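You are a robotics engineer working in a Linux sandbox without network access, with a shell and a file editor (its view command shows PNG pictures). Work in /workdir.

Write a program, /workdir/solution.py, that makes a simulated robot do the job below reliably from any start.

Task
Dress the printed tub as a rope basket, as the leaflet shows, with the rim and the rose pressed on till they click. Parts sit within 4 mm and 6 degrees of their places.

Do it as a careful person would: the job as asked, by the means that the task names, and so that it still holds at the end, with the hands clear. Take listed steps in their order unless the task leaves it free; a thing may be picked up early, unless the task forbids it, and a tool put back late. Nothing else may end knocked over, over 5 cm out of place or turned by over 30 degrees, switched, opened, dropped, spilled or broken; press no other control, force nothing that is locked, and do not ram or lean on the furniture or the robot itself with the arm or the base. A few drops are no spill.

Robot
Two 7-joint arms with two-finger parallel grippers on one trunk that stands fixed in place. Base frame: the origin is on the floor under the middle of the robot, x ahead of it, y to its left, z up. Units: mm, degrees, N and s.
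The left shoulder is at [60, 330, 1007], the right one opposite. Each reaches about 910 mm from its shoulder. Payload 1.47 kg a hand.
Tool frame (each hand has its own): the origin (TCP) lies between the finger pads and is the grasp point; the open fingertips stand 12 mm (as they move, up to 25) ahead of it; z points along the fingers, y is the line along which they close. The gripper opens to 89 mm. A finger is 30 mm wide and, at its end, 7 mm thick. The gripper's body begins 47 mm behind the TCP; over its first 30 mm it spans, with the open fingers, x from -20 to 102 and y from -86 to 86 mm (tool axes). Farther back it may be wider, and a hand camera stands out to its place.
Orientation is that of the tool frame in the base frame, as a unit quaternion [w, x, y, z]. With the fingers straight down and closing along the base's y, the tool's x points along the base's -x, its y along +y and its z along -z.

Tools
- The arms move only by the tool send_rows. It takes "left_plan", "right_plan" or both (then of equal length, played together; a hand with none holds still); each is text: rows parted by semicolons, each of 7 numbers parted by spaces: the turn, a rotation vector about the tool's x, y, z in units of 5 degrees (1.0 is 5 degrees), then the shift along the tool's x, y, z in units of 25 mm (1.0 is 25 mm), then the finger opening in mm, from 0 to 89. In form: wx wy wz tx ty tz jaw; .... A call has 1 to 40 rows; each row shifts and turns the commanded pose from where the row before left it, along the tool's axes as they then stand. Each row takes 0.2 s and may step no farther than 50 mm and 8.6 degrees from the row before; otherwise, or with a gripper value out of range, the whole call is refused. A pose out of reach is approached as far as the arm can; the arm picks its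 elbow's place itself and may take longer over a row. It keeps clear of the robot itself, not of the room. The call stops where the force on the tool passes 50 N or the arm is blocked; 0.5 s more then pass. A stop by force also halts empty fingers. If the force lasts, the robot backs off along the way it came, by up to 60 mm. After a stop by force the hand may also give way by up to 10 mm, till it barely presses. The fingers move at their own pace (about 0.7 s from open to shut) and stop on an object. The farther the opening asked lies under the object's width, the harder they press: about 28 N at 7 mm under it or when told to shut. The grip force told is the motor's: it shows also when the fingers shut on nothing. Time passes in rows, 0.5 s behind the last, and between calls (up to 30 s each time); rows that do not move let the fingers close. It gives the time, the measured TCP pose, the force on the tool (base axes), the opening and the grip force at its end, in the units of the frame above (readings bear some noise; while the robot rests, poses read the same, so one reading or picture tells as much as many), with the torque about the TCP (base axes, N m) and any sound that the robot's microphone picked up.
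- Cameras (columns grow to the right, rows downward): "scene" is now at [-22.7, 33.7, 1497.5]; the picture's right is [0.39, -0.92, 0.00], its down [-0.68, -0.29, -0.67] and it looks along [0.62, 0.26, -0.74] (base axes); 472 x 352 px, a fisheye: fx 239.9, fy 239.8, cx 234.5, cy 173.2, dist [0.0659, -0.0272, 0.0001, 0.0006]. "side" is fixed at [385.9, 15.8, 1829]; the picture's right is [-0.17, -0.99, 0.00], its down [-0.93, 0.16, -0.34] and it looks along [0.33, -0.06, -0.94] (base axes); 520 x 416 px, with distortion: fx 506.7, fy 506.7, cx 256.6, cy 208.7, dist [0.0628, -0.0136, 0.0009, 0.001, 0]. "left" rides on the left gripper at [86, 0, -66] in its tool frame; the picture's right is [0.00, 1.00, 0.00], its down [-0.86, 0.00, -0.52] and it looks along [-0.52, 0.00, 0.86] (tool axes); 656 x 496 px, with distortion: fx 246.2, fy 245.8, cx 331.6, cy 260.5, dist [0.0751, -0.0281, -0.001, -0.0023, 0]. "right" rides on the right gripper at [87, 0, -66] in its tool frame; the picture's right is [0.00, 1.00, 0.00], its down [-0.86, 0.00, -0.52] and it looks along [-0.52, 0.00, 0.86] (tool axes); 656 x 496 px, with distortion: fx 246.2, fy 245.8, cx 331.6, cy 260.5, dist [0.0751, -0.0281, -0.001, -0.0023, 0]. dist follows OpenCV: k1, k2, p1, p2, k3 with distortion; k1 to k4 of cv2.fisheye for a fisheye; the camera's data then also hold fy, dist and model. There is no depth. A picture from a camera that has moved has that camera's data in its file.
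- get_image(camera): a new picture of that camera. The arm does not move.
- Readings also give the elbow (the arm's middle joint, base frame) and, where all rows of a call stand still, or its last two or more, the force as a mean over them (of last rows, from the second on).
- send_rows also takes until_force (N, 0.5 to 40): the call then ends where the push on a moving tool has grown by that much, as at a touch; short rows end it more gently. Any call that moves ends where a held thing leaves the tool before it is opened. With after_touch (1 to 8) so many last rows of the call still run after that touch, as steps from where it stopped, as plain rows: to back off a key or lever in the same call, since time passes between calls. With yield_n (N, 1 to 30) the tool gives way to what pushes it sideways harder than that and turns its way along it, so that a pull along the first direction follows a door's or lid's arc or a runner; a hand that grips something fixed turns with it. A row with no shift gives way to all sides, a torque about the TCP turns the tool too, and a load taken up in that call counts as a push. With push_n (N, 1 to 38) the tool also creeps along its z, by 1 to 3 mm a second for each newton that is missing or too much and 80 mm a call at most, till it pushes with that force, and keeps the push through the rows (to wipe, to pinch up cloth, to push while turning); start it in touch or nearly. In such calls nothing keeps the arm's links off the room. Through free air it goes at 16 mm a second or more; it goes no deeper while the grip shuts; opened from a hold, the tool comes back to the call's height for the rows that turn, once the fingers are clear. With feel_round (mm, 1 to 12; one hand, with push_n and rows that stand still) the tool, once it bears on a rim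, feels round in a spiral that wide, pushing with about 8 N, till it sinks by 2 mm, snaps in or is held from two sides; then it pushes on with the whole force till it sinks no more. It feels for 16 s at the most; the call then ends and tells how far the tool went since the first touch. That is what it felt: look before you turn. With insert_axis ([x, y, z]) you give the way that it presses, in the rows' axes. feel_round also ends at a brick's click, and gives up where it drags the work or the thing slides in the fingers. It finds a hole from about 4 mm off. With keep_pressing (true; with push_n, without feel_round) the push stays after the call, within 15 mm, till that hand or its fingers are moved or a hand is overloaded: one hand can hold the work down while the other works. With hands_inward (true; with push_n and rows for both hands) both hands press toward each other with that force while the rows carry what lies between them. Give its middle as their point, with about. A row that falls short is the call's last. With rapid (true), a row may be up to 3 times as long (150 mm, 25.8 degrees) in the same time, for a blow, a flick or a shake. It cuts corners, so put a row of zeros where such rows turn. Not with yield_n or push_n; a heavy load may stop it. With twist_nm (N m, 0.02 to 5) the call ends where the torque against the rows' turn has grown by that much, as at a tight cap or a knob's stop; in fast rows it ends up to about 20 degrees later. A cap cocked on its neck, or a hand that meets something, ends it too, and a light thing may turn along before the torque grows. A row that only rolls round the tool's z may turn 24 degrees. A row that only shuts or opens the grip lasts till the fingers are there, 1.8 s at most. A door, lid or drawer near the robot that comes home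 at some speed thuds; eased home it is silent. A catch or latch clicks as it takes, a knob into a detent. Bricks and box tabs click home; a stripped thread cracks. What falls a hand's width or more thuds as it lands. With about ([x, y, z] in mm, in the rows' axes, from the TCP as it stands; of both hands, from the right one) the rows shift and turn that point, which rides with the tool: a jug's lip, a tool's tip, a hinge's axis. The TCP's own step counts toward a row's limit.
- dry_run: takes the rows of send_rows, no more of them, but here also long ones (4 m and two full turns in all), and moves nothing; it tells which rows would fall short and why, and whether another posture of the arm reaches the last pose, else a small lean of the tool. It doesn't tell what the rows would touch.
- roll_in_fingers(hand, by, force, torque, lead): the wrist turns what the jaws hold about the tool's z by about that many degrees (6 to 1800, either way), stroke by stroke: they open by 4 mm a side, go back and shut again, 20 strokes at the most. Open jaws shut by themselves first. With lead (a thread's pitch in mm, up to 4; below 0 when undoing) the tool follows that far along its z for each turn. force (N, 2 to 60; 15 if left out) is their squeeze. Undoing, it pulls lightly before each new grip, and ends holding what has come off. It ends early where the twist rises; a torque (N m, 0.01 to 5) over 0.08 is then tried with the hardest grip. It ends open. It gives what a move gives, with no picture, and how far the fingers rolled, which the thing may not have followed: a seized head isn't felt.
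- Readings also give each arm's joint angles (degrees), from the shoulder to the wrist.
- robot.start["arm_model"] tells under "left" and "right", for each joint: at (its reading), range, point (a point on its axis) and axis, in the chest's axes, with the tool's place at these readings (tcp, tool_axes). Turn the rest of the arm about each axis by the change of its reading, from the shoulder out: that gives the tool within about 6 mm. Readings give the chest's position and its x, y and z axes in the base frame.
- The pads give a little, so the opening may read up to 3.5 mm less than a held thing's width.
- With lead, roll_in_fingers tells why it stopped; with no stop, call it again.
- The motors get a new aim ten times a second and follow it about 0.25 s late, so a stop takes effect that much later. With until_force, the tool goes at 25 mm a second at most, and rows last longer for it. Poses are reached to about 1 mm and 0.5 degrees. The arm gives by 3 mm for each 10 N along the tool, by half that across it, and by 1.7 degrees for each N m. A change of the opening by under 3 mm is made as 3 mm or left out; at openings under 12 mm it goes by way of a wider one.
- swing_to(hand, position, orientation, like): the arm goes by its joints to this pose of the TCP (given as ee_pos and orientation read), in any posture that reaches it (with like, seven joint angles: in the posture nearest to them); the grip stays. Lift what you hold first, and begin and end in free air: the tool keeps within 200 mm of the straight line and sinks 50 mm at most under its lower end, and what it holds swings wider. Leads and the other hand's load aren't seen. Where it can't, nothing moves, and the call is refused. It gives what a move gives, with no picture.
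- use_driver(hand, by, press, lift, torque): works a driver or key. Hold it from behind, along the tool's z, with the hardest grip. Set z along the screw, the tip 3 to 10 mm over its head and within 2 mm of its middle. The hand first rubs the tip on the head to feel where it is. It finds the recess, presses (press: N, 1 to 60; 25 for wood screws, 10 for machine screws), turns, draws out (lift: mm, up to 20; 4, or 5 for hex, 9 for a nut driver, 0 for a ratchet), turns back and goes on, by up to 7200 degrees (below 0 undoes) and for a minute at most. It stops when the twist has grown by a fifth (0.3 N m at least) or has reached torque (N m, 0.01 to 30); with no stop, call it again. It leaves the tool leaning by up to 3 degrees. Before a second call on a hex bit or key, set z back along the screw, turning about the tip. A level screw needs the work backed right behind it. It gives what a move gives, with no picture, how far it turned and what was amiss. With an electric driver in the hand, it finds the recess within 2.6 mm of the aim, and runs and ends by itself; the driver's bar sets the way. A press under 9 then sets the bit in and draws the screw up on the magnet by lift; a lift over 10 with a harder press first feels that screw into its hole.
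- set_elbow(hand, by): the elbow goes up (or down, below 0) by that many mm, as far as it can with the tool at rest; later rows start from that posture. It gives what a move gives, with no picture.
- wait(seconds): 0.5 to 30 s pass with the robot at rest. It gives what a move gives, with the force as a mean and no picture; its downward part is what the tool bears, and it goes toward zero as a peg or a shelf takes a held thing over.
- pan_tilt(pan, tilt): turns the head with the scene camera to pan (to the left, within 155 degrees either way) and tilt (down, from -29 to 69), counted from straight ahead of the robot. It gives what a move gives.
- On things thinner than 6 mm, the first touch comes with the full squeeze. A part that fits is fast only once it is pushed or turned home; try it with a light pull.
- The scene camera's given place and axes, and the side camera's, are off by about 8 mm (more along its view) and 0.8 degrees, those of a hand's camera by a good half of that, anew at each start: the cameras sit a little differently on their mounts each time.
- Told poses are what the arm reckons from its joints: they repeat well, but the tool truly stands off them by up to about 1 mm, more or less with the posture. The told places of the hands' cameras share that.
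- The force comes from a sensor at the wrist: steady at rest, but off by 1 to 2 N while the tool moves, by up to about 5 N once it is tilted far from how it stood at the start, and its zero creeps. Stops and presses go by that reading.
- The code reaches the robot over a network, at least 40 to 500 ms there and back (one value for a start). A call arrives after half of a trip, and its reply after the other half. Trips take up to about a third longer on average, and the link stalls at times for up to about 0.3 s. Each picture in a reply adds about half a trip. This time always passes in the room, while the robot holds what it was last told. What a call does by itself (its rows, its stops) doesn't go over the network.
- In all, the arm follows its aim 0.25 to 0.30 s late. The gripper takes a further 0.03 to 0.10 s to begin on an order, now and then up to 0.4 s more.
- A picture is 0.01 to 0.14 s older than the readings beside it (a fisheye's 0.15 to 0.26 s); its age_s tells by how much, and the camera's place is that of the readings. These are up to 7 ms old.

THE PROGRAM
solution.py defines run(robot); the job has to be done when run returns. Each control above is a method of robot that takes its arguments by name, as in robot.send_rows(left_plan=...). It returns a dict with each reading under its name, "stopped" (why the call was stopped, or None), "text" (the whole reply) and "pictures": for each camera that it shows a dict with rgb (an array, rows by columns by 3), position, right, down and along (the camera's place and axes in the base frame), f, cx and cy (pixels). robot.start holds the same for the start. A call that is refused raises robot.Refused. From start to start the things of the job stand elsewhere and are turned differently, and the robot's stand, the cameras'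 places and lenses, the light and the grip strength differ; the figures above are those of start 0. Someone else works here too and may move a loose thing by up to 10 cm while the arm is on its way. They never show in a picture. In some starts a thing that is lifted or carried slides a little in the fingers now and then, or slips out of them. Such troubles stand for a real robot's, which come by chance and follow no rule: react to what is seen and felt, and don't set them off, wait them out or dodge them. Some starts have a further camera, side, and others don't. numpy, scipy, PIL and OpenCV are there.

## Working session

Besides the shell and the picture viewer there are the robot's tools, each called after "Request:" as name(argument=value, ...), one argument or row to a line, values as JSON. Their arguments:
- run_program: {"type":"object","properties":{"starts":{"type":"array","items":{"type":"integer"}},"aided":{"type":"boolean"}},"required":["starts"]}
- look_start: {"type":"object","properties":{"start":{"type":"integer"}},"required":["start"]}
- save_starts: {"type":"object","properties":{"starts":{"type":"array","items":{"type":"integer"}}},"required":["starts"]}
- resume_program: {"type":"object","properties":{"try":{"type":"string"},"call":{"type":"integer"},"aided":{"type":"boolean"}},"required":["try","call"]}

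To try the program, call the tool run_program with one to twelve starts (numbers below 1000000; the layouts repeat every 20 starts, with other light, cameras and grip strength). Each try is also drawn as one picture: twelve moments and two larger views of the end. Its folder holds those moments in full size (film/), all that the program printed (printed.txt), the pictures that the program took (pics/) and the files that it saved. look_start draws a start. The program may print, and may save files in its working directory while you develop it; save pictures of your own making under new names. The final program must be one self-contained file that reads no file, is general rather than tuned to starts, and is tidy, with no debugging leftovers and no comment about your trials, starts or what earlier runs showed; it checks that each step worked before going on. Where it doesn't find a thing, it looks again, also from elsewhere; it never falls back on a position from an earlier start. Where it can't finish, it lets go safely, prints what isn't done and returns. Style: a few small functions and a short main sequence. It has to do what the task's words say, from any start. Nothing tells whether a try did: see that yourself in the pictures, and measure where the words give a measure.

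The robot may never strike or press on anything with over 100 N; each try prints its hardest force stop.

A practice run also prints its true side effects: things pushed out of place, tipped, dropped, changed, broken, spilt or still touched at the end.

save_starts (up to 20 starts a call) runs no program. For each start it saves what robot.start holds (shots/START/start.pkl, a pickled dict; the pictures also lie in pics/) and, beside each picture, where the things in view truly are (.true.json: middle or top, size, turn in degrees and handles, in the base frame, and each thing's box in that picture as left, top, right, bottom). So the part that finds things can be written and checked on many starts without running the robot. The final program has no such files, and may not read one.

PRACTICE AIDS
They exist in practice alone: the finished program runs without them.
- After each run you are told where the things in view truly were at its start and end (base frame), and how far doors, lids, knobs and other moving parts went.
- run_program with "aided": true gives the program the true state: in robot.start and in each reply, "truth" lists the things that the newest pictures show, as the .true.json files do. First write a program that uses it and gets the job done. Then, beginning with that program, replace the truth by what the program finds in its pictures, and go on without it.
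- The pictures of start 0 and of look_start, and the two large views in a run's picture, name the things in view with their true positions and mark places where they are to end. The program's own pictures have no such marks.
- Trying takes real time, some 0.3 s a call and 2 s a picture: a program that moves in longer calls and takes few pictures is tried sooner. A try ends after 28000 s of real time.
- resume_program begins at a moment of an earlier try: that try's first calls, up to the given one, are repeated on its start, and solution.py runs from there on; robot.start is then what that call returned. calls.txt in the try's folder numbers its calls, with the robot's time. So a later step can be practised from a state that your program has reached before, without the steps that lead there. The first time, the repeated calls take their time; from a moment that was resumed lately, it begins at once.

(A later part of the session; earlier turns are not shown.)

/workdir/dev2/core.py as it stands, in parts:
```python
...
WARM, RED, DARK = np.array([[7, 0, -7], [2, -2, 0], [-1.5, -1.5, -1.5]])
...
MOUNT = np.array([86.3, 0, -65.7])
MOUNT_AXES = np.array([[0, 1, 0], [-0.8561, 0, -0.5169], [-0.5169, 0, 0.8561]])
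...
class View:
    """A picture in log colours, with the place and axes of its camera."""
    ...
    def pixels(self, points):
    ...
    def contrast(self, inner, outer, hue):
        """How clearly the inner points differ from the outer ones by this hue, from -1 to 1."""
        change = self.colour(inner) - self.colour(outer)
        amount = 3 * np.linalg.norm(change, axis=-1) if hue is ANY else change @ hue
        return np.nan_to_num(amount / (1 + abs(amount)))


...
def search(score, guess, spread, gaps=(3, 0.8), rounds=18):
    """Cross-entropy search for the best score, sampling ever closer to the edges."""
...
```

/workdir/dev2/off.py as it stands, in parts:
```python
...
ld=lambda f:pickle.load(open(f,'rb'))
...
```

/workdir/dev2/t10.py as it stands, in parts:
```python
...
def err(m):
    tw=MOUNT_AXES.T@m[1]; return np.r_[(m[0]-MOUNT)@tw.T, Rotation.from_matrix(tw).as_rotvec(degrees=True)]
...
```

```bash
cd /workdir/dev2 && cat t10.py off.py dbg.py mk.sh sm.sh lg.sh show.py; ls /workdir/runs | tail -50; nproc
```

```text
from off import *
def err(m):
    tw=MOUNT_AXES.T@m[1]; return np.r_[(m[0]-MOUNT)@tw.T, Rotation.from_matrix(tw).as_rotvec(degrees=True)]
if __name__=='__main__':
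  for run in sorted(glob.glob('/workdir/runs/03[12]_start*')):
    print(run[-11:],*[err(ld(sorted(glob.glob(run+'/*_%s_braid.pkl'%s))[0])['mount']) for s in 'lr'])
  sides = [([15, 51.5, -1], [15, 51.5, 11]), ([15, 52.5, -17], [15, 52.5, -6]),([15, 46.5, 11.7], [15, 50.5, 11.7]), ([-12, 44.3, 11.9], [12, 44.3, 11.9]),([-13.9, 44.3, -18], [-13.9, 44.3, 9])]
  pts = np.vstack([np.linspace(a, b, 8) * [1, s, 1] for a, b in sides for s in (1, -1)])
  ims=[]
  for v in load('032_start33/00[12]*')+load('032_start33/005*'):
    m=ld(sorted(glob.glob('/workdir/runs/032_start33/*_l_braid.pkl'))[0])['mount']
    w=View(v.picture,*m); im=cv2.resize((255*(v.picture['rgb']/255.)**.6).astype(np.uint8),None,fx=2,fy=2,interpolation=cv2.INTER_CUBIC)
    for u,q in zip(*w.pixels(pts)): cv2.circle(im,(int(u*2+.5),int(q*2+.5)),1,(255,0,255),-1)
    ims.append(im[520:900])
  cv2.imwrite('/workdir/v/a.png',np.vstack(ims[:2])[...,::-1])
import sys,glob,pickle,time
sys.path.insert(0,'/workdir/dev2')
from core import *
import core
np.set_printoptions(precision=1, suppress=True, linewidth=190)
NM={'braid hoop':'braid','plait hoop':'plait','pearl hoop':'pearl','satin rim':'rim','coiled tub lid':'lid','rose knob':'rose','printed tub':'tub'}
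HT=dict(braid=25,plait=12,pearl=14,rim=16,lid=32,rose=27,tub=135)
ld=lambda f:pickle.load(open(f,'rb'))
OLD=['014_start3']+['015_start%d'%s for s in (0,1,4,5,6,7)]
CAL=ld('/tmp/cals.pkl')
def view(f):
    d=ld(f); p,R=d['pose']; e,A=d['mount'] if 'mount' in d else CAL[f.split('/')[-2],d['side'][0]][:2]
    v=View(d['pic'],p+R@e,A@R.T); v.name=f.split('/')[-2]+'/'+f.split('/')[-1][:-4]; v.p,v.R,v.width,v.d=p,R,d['width'],d
    v.things=[(NM[t['name']],np.array([*t['centre'][:2],(t['foot_top_z'][0]+t['foot_top_z'][1]-HT[NM[t['name']]])/2]),t['tilt']) for t in d['truth'] or [] if t['name'] in NM]
    return v
def load(pat): return [view(f) for f in sorted(glob.glob('/workdir/runs/'+pat+'.pkl'))]
def draw(v,edges,pose,im=None,s=2,col=(255,0,255)):
    if im is None: im=cv2.resize((255*(v.picture['rgb']/255.)**.7).astype(np.uint8),None,fx=s,fy=s,interpolation=cv2.INTER_CUBIC)
    pose=np.r_[pose,0,0][:5]; A=frames(pose); out=spokes(72)@A.T
    for r,n,f,h in edges:
        z=np.where(out@(v.eye-pose[:3])>r,n,f); P=(pose[:3]+r*out+z[:,None]*A[:,2])[np.isfinite(z)]
        for u,w in zip(*v.pixels(P)): cv2.circle(im,(int(((u+.5)*s-.5)*16),int(((w+.5)*s-.5)*16)),16,col,-1,cv2.LINE_AA,4)
    return im
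from scipy.optimize import minimize
N=np.nan
def tubof(v): 
    t=[t for t in v.things if t[0]=='tub']; return t[0][1] if t else None
def topof(v):
    tub=tubof(v)
    if tub is None: return None
    on=[t for t in v.things if apart(t[1],tub)<6 and t[0]!='tub' and t[2]<3 and t[1][2]-tub[2]<{'rim':126,'lid':135,'rose':159}.get(t[0],110)]
    return max(on,key=lambda t:t[1][2])[0] if on else 'none'
def refit(pairs,edges,gap=1.0):
    out=[]
    for e in edges:
        x0=np.array(e[:3],float); ok=np.isfinite(x0)
        def f(x):
            y=x0.copy(); y[ok]=x
            return -np.mean([match([v],[(*y,e[3])],np.r_[p,0,0][None],gap)[0,0] for v,p in pairs])+2e-4*((x-x0[ok])**2).sum()
        r=minimize(f,x0[ok],method='Nelder-Mead',options=dict(xatol=.05,fatol=1e-4,initial_simplex=x0[ok]+np.vstack([np.zeros(ok.sum()),1.5*np.eye(ok.sum())])))
        y=x0.copy(); y[ok]=r.x; out.append((*y.round(1),e[3])); print('    ',y.round(1),'%.2f -> %.2f'%(-f(x0[ok]),-r.fun))
    return out
def trial(tag,pairs,edges,spread,noise,lim=5):
    E=[];S=[]
    for v,p in pairs:
        q,s=fit([v],edges,np.r_[p,0,0]+np.random.uniform(-1,1,5)*noise,spread); E.append(q-np.r_[p,0,0]); S.append(s)
        if np.abs(E[-1][:3]).max()>lim: print('      ',v.name,E[-1],round(s,2))
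    E=np.array(E); print('  ',tag,'n',len(E),'mean',E.mean(0)[:3],'sd',E.std(0)[:3],'max',abs(E).max(0),'score %.2f min %.2f max %.2f'%(np.mean(S),min(S),max(S)))
    return E


# ======== development harness
import pickle, time as _time
np.set_printoptions(precision=1, suppress=True, linewidth=170)
NM={'braid hoop':'braid','plait hoop':'plait','pearl hoop':'pearl','satin rim':'rim','coiled tub lid':'lid','rose knob':'rose','printed tub':'tub'}
HT=dict(braid=25,plait=12,pearl=14,rim=16,lid=32,rose=27,tub=135)
G=dict(t=0,truth=[],job=None,n=0,log=open('log.txt','w'))
def P(*a):
    print('%.0f'%G['t'],*a,file=G['log']); G['log'].flush()
def things(T): return [(NM[t['name']],np.array([*t['centre'][:2],(t['foot_top_z'][0]+t['foot_top_z'][1]-HT[NM[t['name']]])/2]),t['tilt']) for t in T or [] if t['name'] in NM]
def versus(kind,pose):
    c=[t for t in G['truth'] if t[0]==kind]
    if not c: return '?'
    t=min(c,key=lambda t:np.linalg.norm(t[1]-pose[:3])); return 'err %s tilt %s'%(pose[:3]-t[1],t[2])
_read=Hand.read
def read(s,r):
    _read(s,r); G['t']=r['time']; s.rep=r
    ex=[l[:170 if 'reach' in l else 75] for l in r['text'].split('\n') if l and not l.startswith(('time','left_','right_','chest','head','left joints','right joints','truth','stops so far'))]
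    if ex and r['time']>0: P('    ',s.side,s.pos,'F %.1f'%s.push,'w',s.width,ex,r[s.side+'_joint angles'] if 'reach' in r['text'] else '')
Hand.read=read
def picture(s):
    r=s.robot.get_image(camera=s.side); G['truth']=things(r.get('truth'))+[t for t in G['truth'] if s.side=='right' and s.pos[2]>1000]; G['n']+=1
    j=G['job']
    pickle.dump(dict(pic=r['pictures'][s.side],truth=r.get('truth'),pose=(s.pos,s.rot),side=s.side,width=s.width,mount=s.mount,tub=None if j is None or j.tub is None else j.tub.copy(),step=j and j.step),
        open('%03d_%s_%s.pkl'%(G['n'],s.side[0],(ORDER+['end'])[j.step] if j else 'cal'),'wb'))
    return r['pictures'][s.side]
Hand.picture=picture
def wrapf(owner,name,after):
    f=globals()[name] if owner is None else getattr(owner,name)
    def g(*a,**k):
        try: r=f(*a,**k)
        except Mishap as m: P('  ',name,'MISHAP',m); raise
        after(r,*a,**k); return r
    if owner is None: globals()[name]=g
    else: setattr(owner,name,g)
_init=Job.__init__
def init(s,*a): _init(s,*a); G['job']=s
Job.__init__=init
_fit=fit
def fit(v,o,g,s):
    r=_fit(v,o,g,s); G['last']=r
    if o is HELD_ROSE: P('   held rose',r[0]-np.r_[g,0,0],'%.2f'%r[1],versus('rose',r[0]))
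    return r
wrapf(None,'survey',lambda r,v,k,*a:P('   survey #%d'%G['n'],' | '.join('%s %s %.2f%s'%(f.kind,f.pose if f.kind==k[0] else f.pose[:2].round(),f.score,' '+versus(f.kind,f.pose) if f.kind==k[0] and len(v)==1 else '') for f in r)))
_cov=covered_height
def covered_height(*a):
    r=_cov(*a); G['cov']=G.get('cov',[])[-1:]+[int(r)]; return r
wrapf(None,'choose_grasp',lambda r,*a:P('   grasp',r[0].pose[:2],r[1].side,round(r[2])))
wrapf(Job,'find_board',lambda r,s,*a:P('   board',s.tub))
wrapf(Job,'find_tub',lambda r,s,*a:P('   tub #%d'%G['n'],s.tub,'%.2f'%G['last'][1],versus('tub',s.tub)))
wrapf(Job,'in_place',lambda r,s,*a:P('== step',s.step,s.kind,'in place',r,(G['cov'],s.stack) if s.kind in HOOPS else '%s %.2f'%(G['last'][0][:3]-s.tub,G['last'][1])))
wrapf(Job,'pick',lambda r,s,h,route:P('   picked',h.width,h.pos-route[0]))
wrapf(None,'fallen_rose',lambda r,*a:P('   fallen',r))
wrapf(None,'choose_rose_grasp',lambda r,*a:P('   rose grasp',r[0].side,r[1][0],r[2]))
wrapf(Job,'poke',lambda r,s,h,*a:P('   poke',h.side,h.pos,a[1:]))
for n in ('approach','seat','put_on','press_home','sweep','stand_rose'): wrapf(Job,n,lambda *a:None)
wrapf(Hand,'press',lambda r,s:P('   press',r,s.pos))
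#!/bin/bash
cd /workdir/dev2; cat core.py dbg.py "$@" > ../solution.py
#!/bin/bash
# short summary of runs
for r in /workdir/runs/$1*; do echo "--- ${r##*/}: $(tr '\n' '|' < $r/printed.txt | sed 's/Trying again: //g' | cut -c1-${W:-400})"; awk '/picked/{t=$1} /left the tool/{print "    slip after", $1-t, "s at", $2,$3,$4,$5,$6,k} /== step/{k=$5}' $r/log.txt; done
#!/bin/bash
for r in "$@"; do echo "--- $r"; grep -v "taken\|stopped in row.*changed by" /workdir/runs/$r/log.txt | sed 's/ tilt 0$//' | cut -c1-${W:-170}; done
import sys
from off import *
# usage: show.py out cols scale pat [pat..]  crops around tub if TUB env
import os
out,cols,sc=sys.argv[1],int(sys.argv[2]),float(sys.argv[3])
ims=[]
for pat in sys.argv[4:]:
  for v in load(pat):
    im=(255*(v.picture['rgb']/255.)**.75).astype(np.uint8)
    k=os.environ.get('AT')
    if k:
        t=[t for t in v.things if t[0]==k]
        c=(t[0][1] if t else v.d['tub'])+(70*UP if k=='tub' else 0)
        u,w=v.pixels(c); h=int(os.environ.get('H',80))
        im=cv2.getRectSubPix(im,(2*h,2*h),(float(u),float(w)))
    im=cv2.resize(im,None,fx=sc,fy=sc,interpolation=cv2.INTER_CUBIC)
    cv2.putText(im,v.name[4:],(4,14),0,.45,(255,255,0),1,cv2.LINE_AA); ims.append(im)
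while len(ims)%cols: ims.append(ims[0]*0)
cv2.imwrite('/workdir/v/'+out,np.vstack([np.hstack(ims[i:i+cols]) for i in range(0,len(ims),cols)])[...,::-1])
011_start2
012_start2
013_start3
014_start3
015_start0
015_start1
015_start4
015_start5
015_start6
015_start7
016_start3
017_start3
018_start3
019_start3
020_start3
021_start3
022_start1
023_start0
023_start2
023_start4
023_start5
023_start8
023_start9
024_start0
025_start1
026_start2
027_start8
028_start5
029_start9
030_start5
031_start10
031_start11
031_start12
031_start13
031_start14
031_start15
031_start16
031_start17
031_start18
031_start19
032_start14
032_start15
032_start16
032_start22
032_start24
032_start25
032_start28
032_start29
032_start33
032_start39
2
```

```bash
cd /workdir/dev2 && ls /workdir/runs/032_start33 | head -20; ls /workdir/runs/032_start33/pics | head; ls /workdir/shots | head -40; python t10.py
```

```text
001_l_cal.pkl
002_l_cal.pkl
003_r_cal.pkl
004_r_cal.pkl
005_l_braid.pkl
006_r_braid.pkl
007_l_braid.pkl
008_l_braid.pkl
009_r_braid.pkl
010_l_braid.pkl
011_l_braid.pkl
012_l_braid.pkl
013_r_braid.pkl
014_r_braid.pkl
015_r_braid.pkl
016_l_braid.pkl
017_r_braid.pkl
018_l_plait.pkl
019_l_plait.pkl
020_l_plait.pkl
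000_left.json
000_left.png
000_right.json
000_right.png
000_scene.json
000_scene.png
000_side.json
000_side.png
004_left.json
004_left.png
0
1
10
1005
103
11
12
13
14
15
16
17
18
19
2
20
20006
21
3
300007
4
42
5
504
6
7
777
8
9
999988
031_start10 [-6.8  1.   6.  -0.   0.2  0.5] [ 0.1  2.4 -5.1  0.  -0.1  0. ]
031_start11 [-6.3 -1.9  6.2 -0.7  0.3 -0. ] [ 2.   0.1  1.2 -0.3 -0.1  0.1]
031_start12 [-0.9 -0.8 -3.  -0.1 -0.   0. ] [-1.8 -3.7  2.4 -0.1  0.1 -0.2]
031_start13 [-1.2  0.9  1.  -0.1 -0.1  0.3] [-4.  -0.4 -1.4 -0.1  0.3 -0.2]
031_start14 [-3.3  1.3  4.8  0.1  0.1  0.1] [-0.2 -0.4 -1.8 -0.  -0.2 -0. ]
031_start15 [ 6.   0.8 -5.8  0.2 -0.2  0.2] [ 5.2  0.4 -4.5  0.2 -0.5 -0.1]
031_start16 [ 2.2 -2.1  8.3  0.2 -0.1  0. ] [-0.1 -4.7 -8.2 -0.3 -0.1 -0.3]
031_start17 [ 2.9 -2.8 -0.3 -0.3 -0.1  0.1] [-0.9 -2.5 -2.3 -0.2 -0.  -0.1]
031_start18 [-1.6  0.8  8.7  0.3  0.   0.2] [-0.4  4.1  5.2  0.4 -0.1 -0.3]
031_start19 [ 2.   0.8  5.7 -0.1 -0.2  0.4] [-1.7  2.   1.7  0.2 -0.  -0.1]
032_start14 [-3.3  1.2  4.7  0.1  0.1  0.2] [-0.1 -0.3 -1.6 -0.  -0.1 -0.1]
032_start15 [ 6.   1.1 -5.8  0.1 -0.2  0.1] [ 5.2  0.3 -4.5  0.3 -0.4 -0.1]
032_start16 [ 2.1 -1.9  8.1  0.2 -0.2 -0.1] [-0.1 -4.8 -8.2 -0.3 -0.2 -0.3]
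032_start22 [-3.2  0.8  6.5  0.3  0.  -0. ] [ 3.  -0.6 -5.2  0.4 -0.2 -0.4]
032_start24 [ 3.3  4.  -4.4  0.7 -0.1  0.4] [ 1.9  0.4 -0.1 -0.3 -0.2  0.2]
032_start25 [ 2.4  0.7  2.  -0.1 -0.4  0.6] [ 4.   1.3 -4.3  0.1 -0.  -0.1]
032_start28 [-1.6  4.1  1.   0.4  0.2  0.1] [ 1.6 -3.  -0.7 -0.5 -0.1  0.1]
032_start29 [-2.2 -1.7  1.7 -0.1  0.2 -0.3] [-2.  -3.4  1.5 -0.2  0.  -0.4]
032_start33 [ 5.3  2.3  0.7 -1.9  1.4 -0.7] [-2.1 -1.5  7.2  0.2 -0.1 -0.4]
032_start39 [-1.9 -1.3  3.3  0.3 -0.1 -0.3] [ 2.2  2.2 -0.3 -0.4 -0.3  0.2]
```

View /workdir/v/a.png

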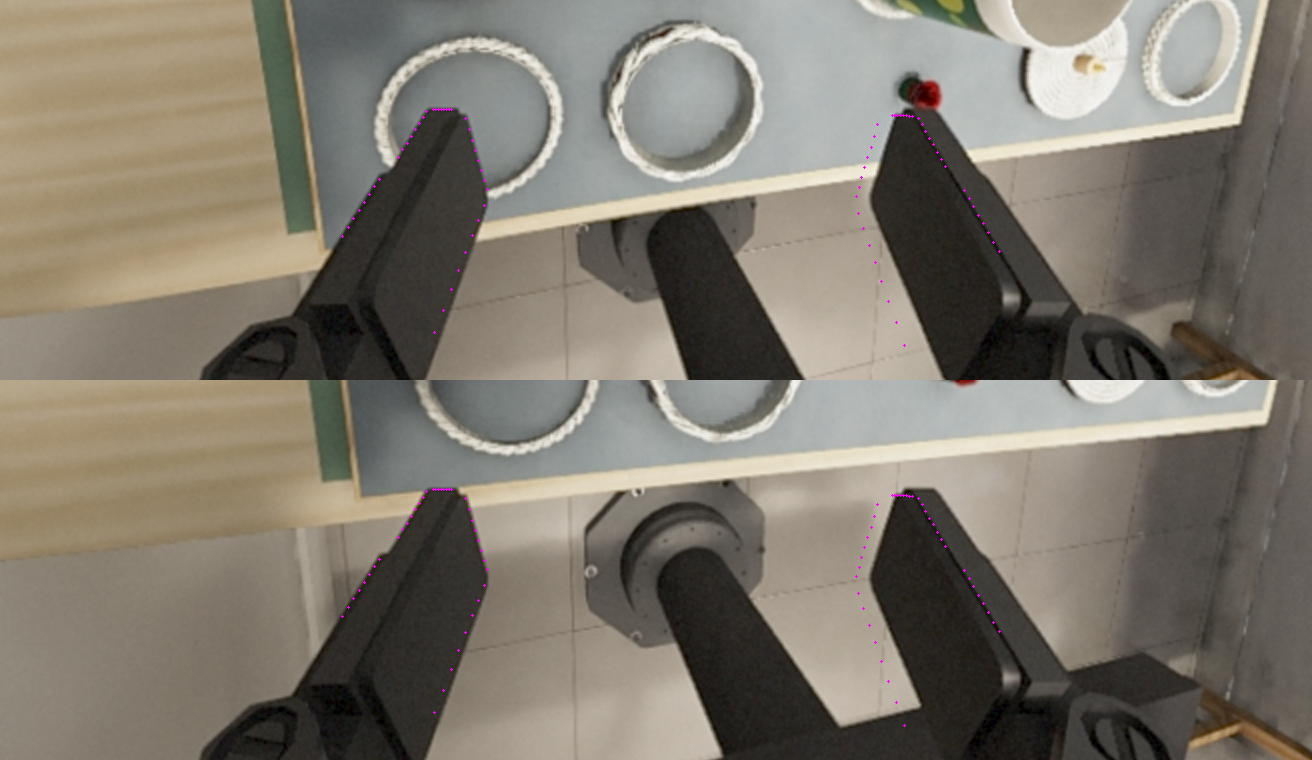

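```bash
cd /workdir/dev2 && cat > t11.py <<'E'
from off import *
from t10 import err
from PIL import Image
def pics(run,s):
    ps=[ld(f)['pic'] for f in sorted(glob.glob(run+'/00?_%s_cal.pkl'%s[0]))]
    return [dict(ps[0],rgb=np.array(Image.open(run+'/pics/000_%s.png'%s).convert('RGB')))]+ps
def calibrate2(pictures):
    sides = [([15, 51.5, -1], [15, 51.5, 11], [0, 1, 0]), ([15, 52.5, -17], [15, 52.5, -6], [0, 1, 0]),
             ([15, 46.5, 11.7], [15, 50.5, 11.7], [0, 0, 1]), ([-12, 44.3, 11.9], [12, 44.3, 11.9], [0, -1, 0]),
             ([-13.9, 44.3, -18], [-13.9, 44.3, 9], [0, -1, 0])]
    points = np.vstack([np.linspace(a, b, 8) * [1, s, 1] for a, b, _ in sides for s in (1, -1)])
    out = np.vstack([np.tile(normal, (8, 1)) * [1, s, 1] for _, _, normal in sides for s in (1, -1)])
    view = View(dict(pictures[0], rgb=np.max([p['rgb'] for p in pictures], 0)), MOUNT, MOUNT_AXES)
    def score(errors, gap):
        seen = points + np.cross(np.radians(errors[:, None, 3:]), points - MOUNT) - errors[:, None, :3]
        return view.contrast(seen - gap * out, seen + gap * out, DARK / 3).mean(1) - 0.006 * (errors[:, 3:] ** 2).sum(1)
    grid = np.mgrid[-20:21:1.5, -16:17:1.5, -24:25:1.5].reshape(3, -1).T @ np.eye(3, 6)
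    sc=score(grid,1.5)
    errors = np.array([search(score, guess, [1.5, 1.5, 1.5, 0.3, 0.3, 0.3], (2, 0.6), 30) for guess in grid[np.argsort(-sc)[:3]]])
    s=score(errors,.6)
    return errors[np.argmax(s)], s.max(), np.ptp(errors,axis=0).max(), sc.max()
if __name__=='__main__':
  for run in sorted(glob.glob('/workdir/runs/03[12]_start*')+glob.glob('/workdir/runs/023_start*')):
    for s in ('left','right'):
        try: P=pics(run,s)
        except Exception as e: continue
        t=time.time(); e,sc,ptp,g=calibrate2(P); t=time.time()-t
        old=err(ld(sorted(glob.glob(run+'/*_%s_braid.pkl'%s[0]))[0])['mount'])
        print(run[-11:],s[0],e,'%.2f grid %.2f ptp %.1f'%(sc,g,ptp),'diff',e-old,'%.1fs'%t)
E
python t11.py
```

```text
/023_start0 l [-1.   1.2  7.1  0.4 -0.2  0.2] 0.62 grid 0.64 ptp 0.2 diff [ 0.2 -0.1  0.2  0.   0.1  0. ] 0.7s
/023_start0 r [-1.9  1.8 -5.2 -0.1 -0.1  0. ] 0.58 grid 0.63 ptp 0.2 diff [-0.1 -0.1 -0.2  0.  -0.1  0. ] 0.8s
/023_start2 l [-2.1 -0.2 -1.3 -0.1  0.1 -0. ] 0.69 grid 0.71 ptp 0.5 diff [ 0.  -0.   0.1  0.   0.  -0. ] 0.5s
/023_start2 r [-3.6  0.9 -1.1 -0.1  0.1  0.4] 0.66 grid 0.70 ptp 0.3 diff [-0.1 -0.   0.   0.  -0.   0. ] 0.6s
/023_start4 l [-5.4 -0.7  2.1 -0.3  0.4  0.4] 0.66 grid 0.67 ptp 0.4 diff [ 0.1  0.3  0.3 -0.1  0.1 -0.1] 0.6s
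/023_start4 r [-1.   3.1  5.5  0.3  0.   0. ] 0.66 grid 0.69 ptp 0.1 diff [ 0.2 -0.1  0.1  0.   0.1  0.1] 0.6s
/023_start5 l [-3.7  0.8 13.9  0.5  0.4 -0. ] 0.69 grid 0.69 ptp 0.5 diff [ 0.1 -0.   0.2 -0.   0.1  0. ] 0.6s
/023_start5 r [-5.3 -0.7  8.9  0.2  0.2 -0.3] 0.66 grid 0.69 ptp 0.1 diff [ 0.  -0.3  0.1  0.1  0.   0.1] 0.6s
/023_start8 l [ 5.2 -1.9 -2.8 -0.  -0.4  0. ] 0.60 grid 0.65 ptp 0.3 diff [ 0.  -0.1  0.   0.   0.   0. ] 0.8s
/023_start8 r [-5.3 -4.3  4.7 -0.4  0.2 -0.2] 0.61 grid 0.68 ptp 0.2 diff [ 0.1  0.   0.  -0.   0.1 -0. ] 0.6s
/023_start9 l [ 6.2  3.2 -4.6  0.6 -0.4  0.4] 0.65 grid 0.69 ptp 0.4 diff [-0.  -0.6 -0.1  0.2 -0.1  0.2] 0.6s
/023_start9 r [ 5.6  1.9 -7.3 -0.2 -0.5  0.3] 0.61 grid 0.68 ptp 0.4 diff [ 0. -0.  0.  0.  0. -0.] 0.7s
031_start10 l [-6.7  0.8  6.2  0.   0.3  0.6] 0.67 grid 0.69 ptp 0.3 diff [ 0.1 -0.2  0.2  0.   0.1  0.1] 0.6s
031_start10 r [-0.   2.2 -5.1  0.1 -0.1  0.1] 0.66 grid 0.69 ptp 0.1 diff [-0.1 -0.2 -0.   0.  -0.1  0.1] 0.6s
031_start11 l [-6.2 -2.3  6.5 -0.6  0.5  0.1] 0.64 grid 0.66 ptp 0.2 diff [ 0.2 -0.4  0.3  0.1  0.2  0.1] 0.7s
031_start11 r [ 2.1  0.1  1.3 -0.3  0.   0.1] 0.63 grid 0.66 ptp 0.2 diff [ 0.1 -0.   0.1  0.   0.1 -0. ] 0.6s
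031_start12 l [-0.9 -0.7 -2.9 -0.1 -0.  -0. ] 0.67 grid 0.70 ptp 0.2 diff [-0.   0.1  0.1 -0.   0.  -0. ] 0.6s
031_start12 r [-1.8 -3.6  2.3 -0.1  0.1 -0.3] 0.63 grid 0.68 ptp 0.1 diff [-0.   0.1 -0.1 -0.  -0.  -0. ] 0.6s
031_start13 l [-1.2  0.9  1.  -0.1 -0.1  0.3] 0.66 grid 0.69 ptp 0.1 diff [ 0. -0.  0.  0.  0. -0.] 0.7s
031_start13 r [-3.9 -0.2 -1.3 -0.1  0.4 -0.2] 0.65 grid 0.69 ptp 0.3 diff [ 0.1  0.1  0.1 -0.1  0.1 -0. ] 0.7s
031_start14 l [-3.3  1.2  4.8  0.1  0.1  0.2] 0.64 grid 0.68 ptp 0.3 diff [-0.  -0.2 -0.   0.  -0.   0. ] 0.6s
031_start14 r [-0.1 -0.6 -1.6  0.  -0.1  0. ] 0.58 grid 0.61 ptp 0.4 diff [ 0.1 -0.2  0.2  0.   0.1  0.1] 0.7s
031_start15 l [ 6.   0.8 -5.9  0.2 -0.2  0.2] 0.60 grid 0.67 ptp 0.1 diff [-0.1  0.  -0.1  0.  -0.1 -0. ] 0.7s
031_start15 r [ 5.3  0.4 -4.3  0.2 -0.3 -0.1] 0.63 grid 0.69 ptp 0.3 diff [ 0.1  0.1  0.2 -0.   0.2 -0. ] 0.6s
031_start16 l [ 2.2 -2.   8.3  0.2 -0.1 -0. ] 0.66 grid 0.69 ptp 0.1 diff [ 0.   0.1  0.  -0.   0.  -0. ] 0.7s
031_start16 r [-0.  -4.8 -8.  -0.3 -0.1 -0.3] 0.61 grid 0.68 ptp 0.1 diff [ 0.1 -0.1  0.1  0.   0.1  0. ] 0.5s
031_start17 l [ 2.8 -2.9 -0.4 -0.3 -0.1  0.1] 0.65 grid 0.69 ptp 0.2 diff [-0.  -0.1 -0.   0.  -0.   0. ] 0.5s
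031_start17 r [-0.9 -2.  -2.2 -0.3  0.  -0.2] 0.65 grid 0.70 ptp 0.4 diff [ 0.1  0.4  0.1 -0.1  0.  -0.1] 0.8s
031_start18 l [-1.7  0.7  8.5  0.3 -0.1  0.3] 0.69 grid 0.71 ptp 0.2 diff [-0.1 -0.1 -0.2 -0.  -0.1  0.1] 0.6s
031_start18 r [-0.3  3.8  5.3  0.5  0.  -0.2] 0.65 grid 0.68 ptp 0.2 diff [ 0.1 -0.2  0.1  0.   0.1  0.1] 0.6s
031_start19 l [ 1.9  0.9  5.6 -0.1 -0.3  0.4] 0.65 grid 0.70 ptp 0.2 diff [-0.1  0.1 -0.1 -0.  -0.1 -0. ] 0.8s
031_start19 r [-1.7  2.   1.7  0.1 -0.  -0.1] 0.62 grid 0.69 ptp 0.1 diff [ 0.   0.1  0.1 -0.   0.  -0. ] 0.6s
032_start14 l [-3.2  1.3  4.9  0.1  0.2  0.1] 0.64 grid 0.68 ptp 0.3 diff [ 0.2  0.2  0.2 -0.   0.1 -0.1] 0.6s
032_start14 r [-0.4 -0.4 -2.  -0.1 -0.3 -0.1] 0.58 grid 0.61 ptp 0.6 diff [-0.3 -0.1 -0.4 -0.  -0.3  0. ] 0.7s
032_start15 l [ 6.   0.8 -5.9  0.2 -0.2  0.2] 0.60 grid 0.67 ptp 0.2 diff [-0.  -0.3 -0.1  0.1 -0.   0.1] 0.6s
032_start15 r [ 5.2  0.2 -4.5  0.2 -0.5 -0.1] 0.63 grid 0.69 ptp 0.2 diff [-0.  -0.  -0.1 -0.1 -0.1  0. ] 0.6s
032_start16 l [ 2.2 -2.   8.3  0.2 -0.1 -0. ] 0.66 grid 0.69 ptp 0.1 diff [ 0.1 -0.1  0.2  0.   0.1  0. ] 0.7s
032_start16 r [-0.  -5.  -8.1 -0.3 -0.1 -0.2] 0.61 grid 0.68 ptp 0.1 diff [ 0.1 -0.2  0.2  0.1  0.1  0.1] 0.6s
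032_start22 l [-3.2  0.7  6.4  0.3  0.   0. ] 0.67 grid 0.70 ptp 0.3 diff [ 0.  -0.2 -0.   0.   0.   0.1] 0.7s
032_start22 r [ 2.9 -0.5 -5.2  0.3 -0.2 -0.4] 0.61 grid 0.69 ptp 0.1 diff [-0.   0.1 -0.  -0.  -0.  -0. ] 0.6s
032_start24 l [ 3.2  4.1 -4.4  0.6 -0.1  0.3] 0.66 grid 0.70 ptp 0.3 diff [-0.1  0.2 -0.  -0.1 -0.1 -0.1] 0.6s
032_start24 r [ 1.9  0.3 -0.2 -0.2 -0.2  0.2] 0.66 grid 0.70 ptp 0.2 diff [-0.1 -0.1 -0.1  0.  -0.1  0. ] 0.6s
032_start25 l [ 2.5  0.5  2.2 -0.  -0.3  0.6] 0.67 grid 0.71 ptp 0.5 diff [ 0.1 -0.2  0.1  0.   0.1  0.1] 0.6s
032_start25 r [ 3.9  1.2 -4.4  0.2 -0.1 -0.1] 0.64 grid 0.69 ptp 0.2 diff [-0.1 -0.1 -0.1  0.  -0.1  0. ] 0.7s
032_start28 l [-1.7  3.9  0.9  0.5  0.2  0.2] 0.59 grid 0.65 ptp 0.7 diff [-0.  -0.2 -0.1  0.1 -0.1  0.1] 0.6s
032_start28 r [ 1.6 -2.7 -0.8 -0.6 -0.2  0. ] 0.66 grid 0.67 ptp 0.4 diff [-0.   0.3 -0.1 -0.1 -0.  -0.1] 0.6s
032_start29 l [-2.3 -1.4  1.5 -0.2  0.1 -0.4] 0.66 grid 0.68 ptp 0.4 diff [-0.1  0.3 -0.1 -0.1 -0.1 -0.1] 0.6s
032_start29 r [-2.1 -3.4  1.4 -0.2 -0.  -0.4] 0.62 grid 0.69 ptp 0.3 diff [-0.1 -0.1 -0.1 -0.  -0.   0. ] 0.6s
032_start33 l [-0.4 -2.9  1.2 -0.2 -0.2 -0.2] 0.58 grid 0.60 ptp 0.9 diff [-5.7 -5.2  0.5  1.8 -1.6  0.5] 0.6s
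032_start33 r [-2.1 -1.6  7.3  0.3 -0.  -0.4] 0.49 grid 0.54 ptp 0.2 diff [ 0.1 -0.1  0.1  0.   0.1  0. ] 0.6s
032_start39 l [-1.9 -1.3  3.3  0.3 -0.1 -0.3] 0.66 grid 0.70 ptp 0.2 diff [-0.  0. -0.  0. -0.  0.] 0.7s
032_start39 r [ 2.1  2.1 -0.4 -0.4 -0.4  0.2] 0.62 grid 0.69 ptp 0.1 diff [-0.1 -0.  -0.1 -0.  -0.1  0. ] 0.5s
```

```bash
cd /workdir/dev2 && cat > t12.py <<'E'
from t11 import *
sides = [([15, 51.5, -1], [15, 51.5, 11]), ([15, 52.5, -17], [15, 52.5, -6]),([15, 46.5, 11.7], [15, 50.5, 11.7]), ([-12, 44.3, 11.9], [12, 44.3, 11.9]),([-13.9, 44.3, -18], [-13.9, 44.3, 9])]
pts = np.vstack([np.linspace(a, b, 8) * [1, s, 1] for a, b in sides for s in (1, -1)])
ims=[]
for s in ('left','right'):
    P=pics('/workdir/runs/032_start33',s); e=calibrate2(P)[0]
    tw=Rotation.from_rotvec(e[3:], degrees=True).as_matrix()
    rgb=np.max([p['rgb'] for p in P],0)
    w=View(P[0],MOUNT+e[:3]@tw,MOUNT_AXES@tw); im=cv2.resize((255*(rgb/255.)**.6).astype(np.uint8),None,fx=2,fy=2,interpolation=cv2.INTER_CUBIC)
    for u,q in zip(*w.pixels(pts)): cv2.circle(im,(int(u*2+.5),int(q*2+.5)),1,(255,0,255),-1)
    ims.append(im[560:940])
cv2.imwrite('/workdir/v/a.png',np.vstack(ims)[...,::-1])
E
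python t12.py
```

```text
(no output)
```

View /workdir/v/a.png

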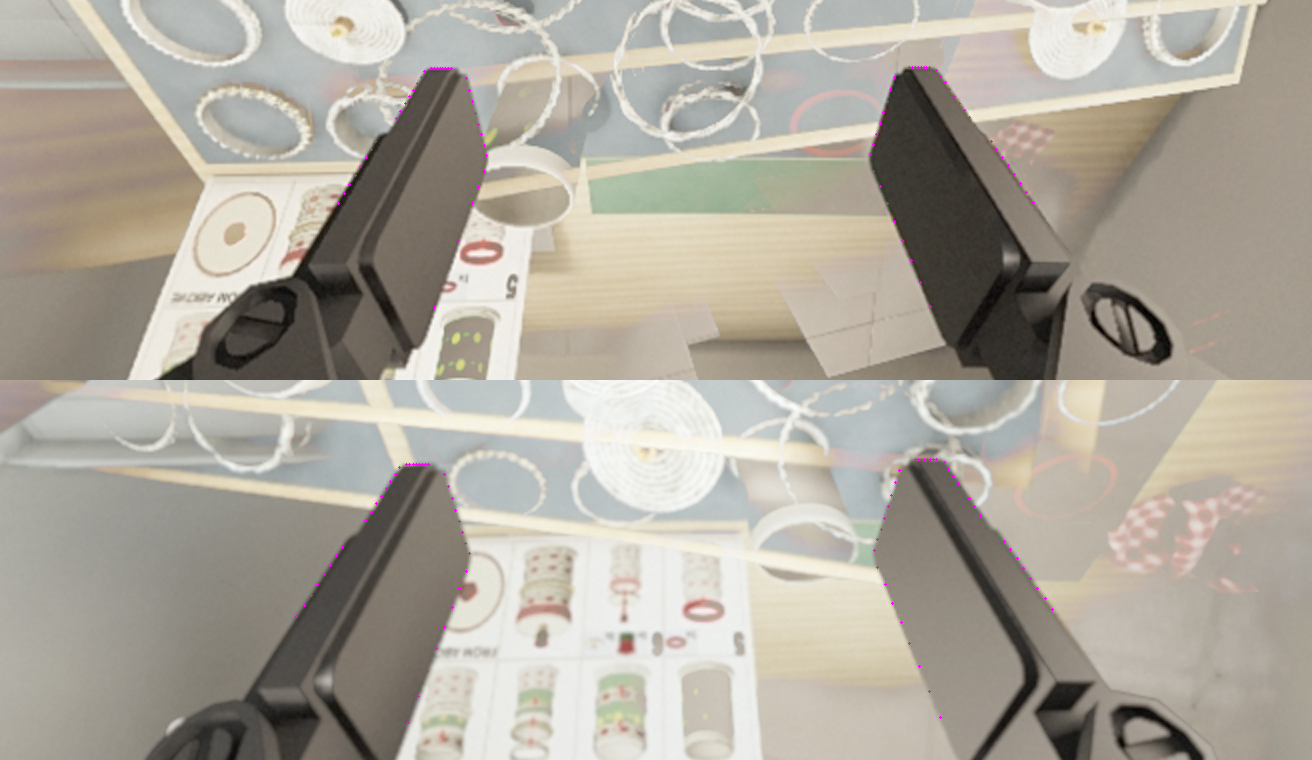

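```bash
cd /workdir/dev2 && cat > t13.py <<'E'
from t11 import *
sides = [([15, 51.5, -1], [15, 51.5, 11], [0, 1, 0]), ([15, 52.5, -17], [15, 52.5, -6], [0, 1, 0]),
         ([15, 46.5, 11.7], [15, 50.5, 11.7], [0, 0, 1]), ([-12, 44.3, 11.9], [12, 44.3, 11.9], [0, -1, 0]),
         ([-13.9, 44.3, -18], [-13.9, 44.3, 9], [0, -1, 0])]
points = np.vstack([np.linspace(a, b, 8) * [1, s, 1] for a, b, _ in sides for s in (1, -1)])
out = np.vstack([np.tile(normal, (8, 1)) * [1, s, 1] for _, _, normal in sides for s in (1, -1)])
grid = np.mgrid[-20:21:1.5, -16:17:1.5, -24:25:1.5].reshape(3, -1).T @ np.eye(3, 6)
def cal(P,mode):
    views=[View(dict(P[0], rgb=np.max([p['rgb'] for p in P], 0)), MOUNT, MOUNT_AXES)] if mode=='max' else [View(p,MOUNT,MOUNT_AXES) for p in P]
    def score(errors, gap):
        seen = points + np.cross(np.radians(errors[:, None, 3:]), points - MOUNT) - errors[:, None, :3]
        c=np.array([v.contrast(seen - gap * out, seen + gap * out, DARK / 3) for v in views])
        return (c.max(0) if mode=='pmax' else c.mean(0)).mean(1) - 0.006 * (errors[:, 3:] ** 2).sum(1)
    sc=score(grid,1.5); g=grid[np.argmax(sc)]
    e=search(score, g, [1.5, 1.5, 1.5, 0.3, 0.3, 0.3], (2, 0.6), 30)
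    return e,sc.max(),sc[np.linalg.norm(grid-e,axis=1)>6].max()
R={}
for run in sorted(glob.glob('/workdir/runs/03[12]_start*')+glob.glob('/workdir/runs/023_start*')):
    for s in ('left','right'):
        P=pics(run,s); r={m:cal(P,m) for m in ('max','mean','pmax')}
        for m in r: R.setdefault(m,[]).append(np.r_[r[m][0]-r['max'][0],r[m][1],r[m][1]-r[m][2]])
        if '33' in run[-3:]: print(s,r)
np.set_printoptions(precision=2)
for m in R:
    a=np.array(R[m]); print(m,'mean',a.mean(0),'\n   sd',a.std(0),'\n   min',a.min(0),'\n   max',a.max(0))
E
python t13.py
```

```text
left {'max': (array([-0.3, -3.9,  1.6,  0.1, -0. ,  0.1]), np.float64(0.6029167734860478), np.float64(0.46795410203539484)), 'mean': (array([-0.4, -3.4,  1.1, -0. , -0.3, -0. ]), np.float64(0.5949768018343206), np.float64(0.4255181320314943)), 'pmax': (array([-0.4, -2.8,  1.4, -0.2, -0.2, -0.2]), np.float64(0.7000303836041286), np.float64(0.518742391879844))}
right {'max': (array([-2.1, -1.6,  7.3,  0.3, -0. , -0.4]), np.float64(0.5445021187000166), np.float64(0.43600134291830556)), 'mean': (array([-2.1, -1.1,  7.4,  0. , -0. , -0.5]), np.float64(0.5356452072810434), np.float64(0.37264504346758154)), 'pmax': (array([-2. , -0.9,  7.4,  0. , -0. , -0.6]), np.float64(0.6684722712249302), np.float64(0.5250850925009957))}
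max mean [0.   0.   0.   0.   0.   0.   0.68 0.22] 
   sd [0.   0.   0.   0.   0.   0.   0.03 0.03] 
   min [0.   0.   0.   0.   0.   0.   0.54 0.11] 
   max [0.   0.   0.   0.   0.   0.   0.71 0.27]
mean mean [-0.01  0.05  0.04 -0.01  0.02 -0.02  0.62  0.2 ] 
   sd [0.18 0.3  0.26 0.11 0.15 0.11 0.05 0.03] 
   min [-0.42 -0.71 -0.54 -0.26 -0.34 -0.28  0.48  0.11] 
   max [0.51 0.66 0.68 0.24 0.43 0.21 0.69 0.26]
pmax mean [ 0.07  0.03  0.06 -0.01  0.01 -0.01  0.72  0.21] 
   sd [0.16 0.32 0.22 0.1  0.13 0.11 0.02 0.02] 
   min [-0.2  -0.8  -0.52 -0.33 -0.28 -0.3   0.66  0.13] 
   max [0.6  1.03 0.56 0.22 0.37 0.34 0.75 0.24]
```

```bash
cd /workdir/dev2 && cat > t14.py <<'E'
import glob,re,collections,numpy as np
sc=collections.defaultdict(list); pr=collections.defaultdict(list)
for run in sorted(glob.glob('/workdir/runs/03[12]_start*')):
    if run.endswith('32_start33'): continue
    kind=None; n=None
    for l in open(run+'/log.txt'):
        m=re.search(r'== step \d (\w+)',l)
        if m:
            if n: pr[kind].append((n,run[-7:],fail))
            kind=m[1]; n=None; fail=''
        if 'picked' in l: n=0; fail=''
        if 'seat MISHAP' in l: fail=l.split('MISHAP')[1].strip()
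        m=re.search(r'tub #\d+ \[.*?\] (\S+) (err \[(.*?)\])?',l)
        if m and n is not None and not fail:
            n+=1; sc[kind].append([float(m[1]),*(map(float,m[3].split()) if m[3] else [np.nan]*3)])
np.set_printoptions(precision=2,suppress=True)
for k in sc:
    a=np.array(sc[k]); print(k,len(a),'score min',np.sort(a[:,0])[:4],'err mean',np.nanmean(a[:,1:],0),'sd',np.nanstd(a[:,1:],0),'max',np.nanmax(abs(a[:,1:]),0))
    print('   ',collections.Counter(p[0] for p in pr[k]),[p for p in pr[k] if p[0]>(3 if k=='rose' else 2) or p[2]])
E
python t14.py; W=150 ./lg.sh 032_start16 | grep -n -A28 "left the tool" | head -70
```

```text
braid 112 score min [0.36 0.37 0.4  0.4 ] err mean [ 0.3   0.09 -0.09] sd [1.26 2.04 0.61] max [3.1 6.2 2.2]
    Counter({2: 55, 1: 2}) []
plait 80 score min [0.36 0.4  0.4  0.42] err mean [ 0.3  -0.18 -0.15] sd [1.11 2.18 0.7 ] max [3.9 5.9 1.9]
    Counter({2: 35, 1: 4, 6: 1}) [(6, 'start14', 'the plait does not go on')]
pearl 37 score min [0.41 0.42 0.42 0.42] err mean [ 0.48 -0.18 -0.09] sd [1.03 1.96 0.61] max [2.7 4.9 2.1]
    Counter({2: 18, 1: 1}) []
rim 17 score min [0.41 0.44 0.44 0.45] err mean [-0.97 -0.    0.06] sd [0.67 0.98 0.35] max [2.3 2.4 0.8]
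    Counter({1: 17}) []
lid 23 score min [0.45 0.47 0.48 0.51] err mean [-0.24 -0.04  0.09] sd [0.9  0.78 0.32] max [4.  2.  0.8]
    Counter({1: 17, 6: 1}) [(6, 'start22', 'the lid does not go on')]
rose 54 score min [0.55 0.56 0.56 0.58] err mean [-0.28  0.02  0.16] sd [0.61 0.78 0.38] max [1.8 1.9 0.8]
    Counter({2: 16, 1: 2, 8: 1, 12: 1}) [(8, 'start14', ''), (12, 'start22', 'the rose does not go on'), (1, 'start24', 'the rose has turned in the fingers'), (1, 'start25', 'the rose has turned in the fingers')]
31:142      right [ 610.9 -180.7  823.5] F -0.3 w 0.0 ['stopped in row 9 (right hand): the held thing left the tool; the commanded '] 
32-148    put_on MISHAP the fingers are empty
33-151    tub #17 [712.1   6.6 748.9] 0.54 err [ 1.1  4.6 -0.1]
34-151 == step 2 plait in place False ([62, 58], 70)
35-151    tub #17 [712.1   6.6 748.9] 0.54 err [ 1.1  4.6 -0.1]
36-151    survey #17 rim [752. 340.] 1.67 | rose [591. -16.] 0.54 | pearl [ 751. -338.] 0.51 | lid [ 603. -188.] 0.44 | plait [603.1 339.9 749.6   0.    
37-165    tub #18 [712.    3.3 748.9] 0.60 err [ 1.   1.3 -0.1]
38-175    poke left [729.   33.2 850.7] (40, 33.5, 150, 75)
39-182    tub #19 [711.2   2.9 748.9] 0.53 err [ 0.2  0.9 -0.1]
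40-192    poke right [728.1 -26.6 851.3] (40, 33.5, 150, 75)
41-200    tub #21 [710.    4.7 748.9] 0.55 err [-1.   2.7 -0.1]
42-200 == step 2 plait in place False ([62, 57], 70)
43-200    tub #21 [710.    4.7 748.9] 0.55 err [-1.   2.7 -0.1]
44-200    survey #21 rim [749. 339.] 1.62 | rose [589. -17.] 0.66 | lid [ 601. -187.] 0.48 | plait [601.6 339.4 749.2   0.3  -0.2] 0.44 | pearl [ 749. -3
45-212    tub #22 [711.9   2.8 748.9] 0.59 err [ 0.9  0.8 -0.1]
46-223    poke left [728.6  33.  851.2] (40, 33.5, 150, 75)
47-229    tub #23 [711.2   2.7 748.9] 0.53 err [ 0.2  0.7 -0.1]
48-240    poke right [729.1 -27.7 851.7] (40, 33.5, 150, 75)
49-248    tub #25 [712.1   7.6 748.9] 0.40 err [ 1.1  5.6 -0.1]
50-248 == step 2 plait in place False ([61, 57], 70)
51-248    tub #25 [712.1   7.7 748.9] 0.40 err [ 1.1  5.7 -0.1]
52-248    survey #25 rim [751. 343.] 1.64 | rose [589. -15.] 0.53 | lid [ 604. -189.] 0.45 | pearl [ 752. -338.] 0.45 | plait [602.1 341.  749.5  -0.6  -
53-248    grasp [602.1 341. ] left -26
54-263    survey #26 plait [601.  340.8 748.2   0.2   0.5] 0.50 err [-1.   0.8 -0.8] tilt 0 | rose [624. 205.] 0.30
55-274    picked 8.7 [-0.3 -0.   0.2]
56-282    tub #27 [709.5   5.1 748.9] 0.50 err [-1.5  3.1 -0.1]
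57-294    tub #29 [711.1   7.6 748.4] 0.56 err [ 1.1  4.6 -0.6]
58-294 == step 2 plait in place True ([73, 69], 70)
59-294    tub #29 [711.1   7.6 748.4] 0.56 err [ 1.1  4.6 -0.6]
--
108:498      right [ 627.2 -133.7  950.9] F 0.4 w 0.0 ['heard: thud', 'stopped in row 5 (right hand): the held thing left the tool; the commanded '] 
109-507    put_on MISHAP the fingers are empty
110-510 == step 7 lid in place False [ 0.2 -1.1  0. ] 0.08
111-510    tub #51 [713.6   5.1 748.8] 0.50 err [ 0.6  3.1 -0.2]
112-510    survey #51 rose [590. -17.] 0.50 | lid [ 634.2 -132.4  752.2    3.1    1.7] 0.47
113-510    grasp [ 634.2 -132.4] right 0
114-522    survey #52 rose [588. -22.] 0.69 | lid [ 633.9 -134.5  748.9   -0.2   -0.7] 0.58 err [ 0.9 -0.5 -0.1]
115-528    picked 17.5 [-0.5  0.2  0.6]
116-535    tub #53 [713.3   2.4 748.8] 0.65 err [ 0.3  0.4 -0.2]
117-550 == step 7 lid in place True [1.5 3.4 0. ] 0.52
118-550 == step 8 rose in place False [-3.7 -3.2  0. ] 0.02
119-550    tub #55 [714.8   5.7 748.8] 0.52 err [ 1.8  3.7 -0.2]
120-550    survey #55 rose [588.7 -16.3 748.8   0.    0. ] 0.59
121-554    fallen None
122-556    grasp [588.7 -16.3] right 0
123-564    survey #57 rose [587.4 -20.5 748.8   0.    0. ] 0.63 err [ 0.4 -0.5 -0.2]
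124-570    picked 31.2 [-0.5  0.2 -0.6]
125-577    tub #58 [713.6   2.7 748.8] 0.70 err [ 0.6  0.7 -0.2]
126-577    held rose [2.1 0.4 0.  0.  0. ] 0.77 err [ 2.2  0.4 -1. ]
127-579    tub #59 [713.7   2.7 748.8] 0.65 err [ 0.7  0.7 -0.2]
128-579    held rose [1.7 0.5 0.  0.  0. ] 0.68 err [ 1.7  0.8 -1.1]
129-590      right [705.2   1.6 933.3] F 18.1 w 31.2 ['heard: snap'] 
130-592    press True [705.5   2.  934. ]
131-601 == step 8 rose in place True [-0.  3.  0.] 0.64
```

```bash
cd /workdir/dev2 && W=260 ./lg.sh 032_start16 | sed -n 60,100p; python show.py a.png 2 1 '032_start16/017*' '032_start16/03[12]*' '032_start16/036*'
```

```text
294 == step 3 pearl in place False ([73, 69], 84)
294    tub #29 [711.1   7.6 748.4] 0.56 err [ 1.1  4.6 -0.6]
294    survey #29 rim [751. 341.] 1.67 | rose [589. -15.] 0.53 | pearl [ 752.1 -338.5  750.5    2.     0.2] 0.45 | lid [ 603. -189.] 0.45 | braid [602. 191.] 0.34 | plait [ 646. -196.] 0.25
294    grasp [ 752.1 -338.5] right 27
309    survey #30 pearl [ 752.4 -339.   748.2    1.2    0.3] 0.50 err [ 0.4  1.  -0.8]
320    picked 8.7 [-0.4  0.2  0.1]
328    tub #31 [711.2   3.6 748.4] 0.54 err [ 1.2  0.6 -0.6]
339    tub #33 [711.3   7.3 748.8] 0.56 err [ 0.3  4.3 -0.2]
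339 == step 3 pearl in place True ([86, 83], 84)
339    tub #33 [711.3   7.4 748.8] 0.56 err [ 0.3  4.4 -0.2]
339 == step 4 plait in place False ([86, 83], 96)
339    tub #33 [711.3   7.3 748.8] 0.56 err [ 0.3  4.3 -0.2]
339    survey #33 rim [751. 341.] 1.67 | rose [588. -16.] 0.58 | lid [ 602. -189.] 0.44 | braid [603. 191.] 0.33 | plait [ 645.8 -196.3  762.6    2.6   13.5] 0.23
339    grasp [ 645.8 -196.3] right 117
351    survey #34 plait [ 644.9 -197.7  762.3    3.1   13.6] 0.45 err [-1.1  0.3  0.3] tilt 13 | lid [ 603. -190.] 0.45
361    picked 8.7 [-0.4 -0.1  0.4]
369    tub #35 [710.8   3.4 748.8] 0.52 err [-0.2  0.4 -0.2]
380    tub #37 [711.3   7.4 749.2] 0.50 err [0.3 4.4 0.2]
380 == step 4 plait in place True ([97, 95], 96)
380    tub #37 [711.3   7.4 749.2] 0.50 err [0.3 4.4 0.2]
380 == step 5 braid in place False ([97, 95], 121)
380    tub #37 [711.3   7.4 749.2] 0.50 err [0.3 4.4 0.2]
380    survey #37 rim [751. 341.] 1.67 | rose [589. -17.] 0.58 | lid [ 603. -189.] 0.46 | braid [602.7 191.1 749.4   0.1   0.1] 0.33
380    grasp [602.7 191.1] left -26
391    survey #38 braid [601.3 190.6 747.8   0.1   0.1] 0.39 err [-0.7  0.6 -1.2] tilt 0 | rose [678.  82.] 0.37
398    picked 8.7 [ 0.2 -0.4  0.4]
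406    tub #39 [709.1   6.5 749.2] 0.55 err [-1.9  3.5  0.2]
419    tub #41 [710.5   7.8 748.8] 0.55 err [ 0.5  4.8 -0.2]
419 == step 5 braid in place True ([112, 112], 121)
419 == step 6 rim in place False [ -1.7 -24.1   0. ] -0.02
419    tub #41 [710.5   7.8 748.8] 0.55 err [ 0.5  4.8 -0.2]
419    survey #41 rim [750.9 340.9 748.9  -0.    0. ] 1.67 | rose [588. -16.] 0.58 | lid [ 603. -189.] 0.45
419    grasp [750.9 340.9] left -26
428    survey #42 rim [751.2 340.6 747.7  -0.2  -0.1] 1.65 err [-0.8  0.6 -1.3] tilt 0 | rose [731. 385.] 0.30 | lid [774. 387.] 0.22
436    picked 13.3 [ 0.1  0.7 -0.1]
444    tub #43 [707.7   5.4 748.8] 0.46 err [-2.3  2.4 -0.2]
455 == step 6 rim in place True [ 6.6 -1.6  0. ] 0.47
458    tub #46 [712.6   3.1 748.8] 0.68 err [-0.4  1.1 -0.2]
463    poke left [723.9   0.2 902.5] (89, 0, 147, 133)
471      left [724.3  -0.1 901.3] F 22.6 w 89.3 ['heard: snap'] 
473    press True [724.7  -0.  903.8]
```

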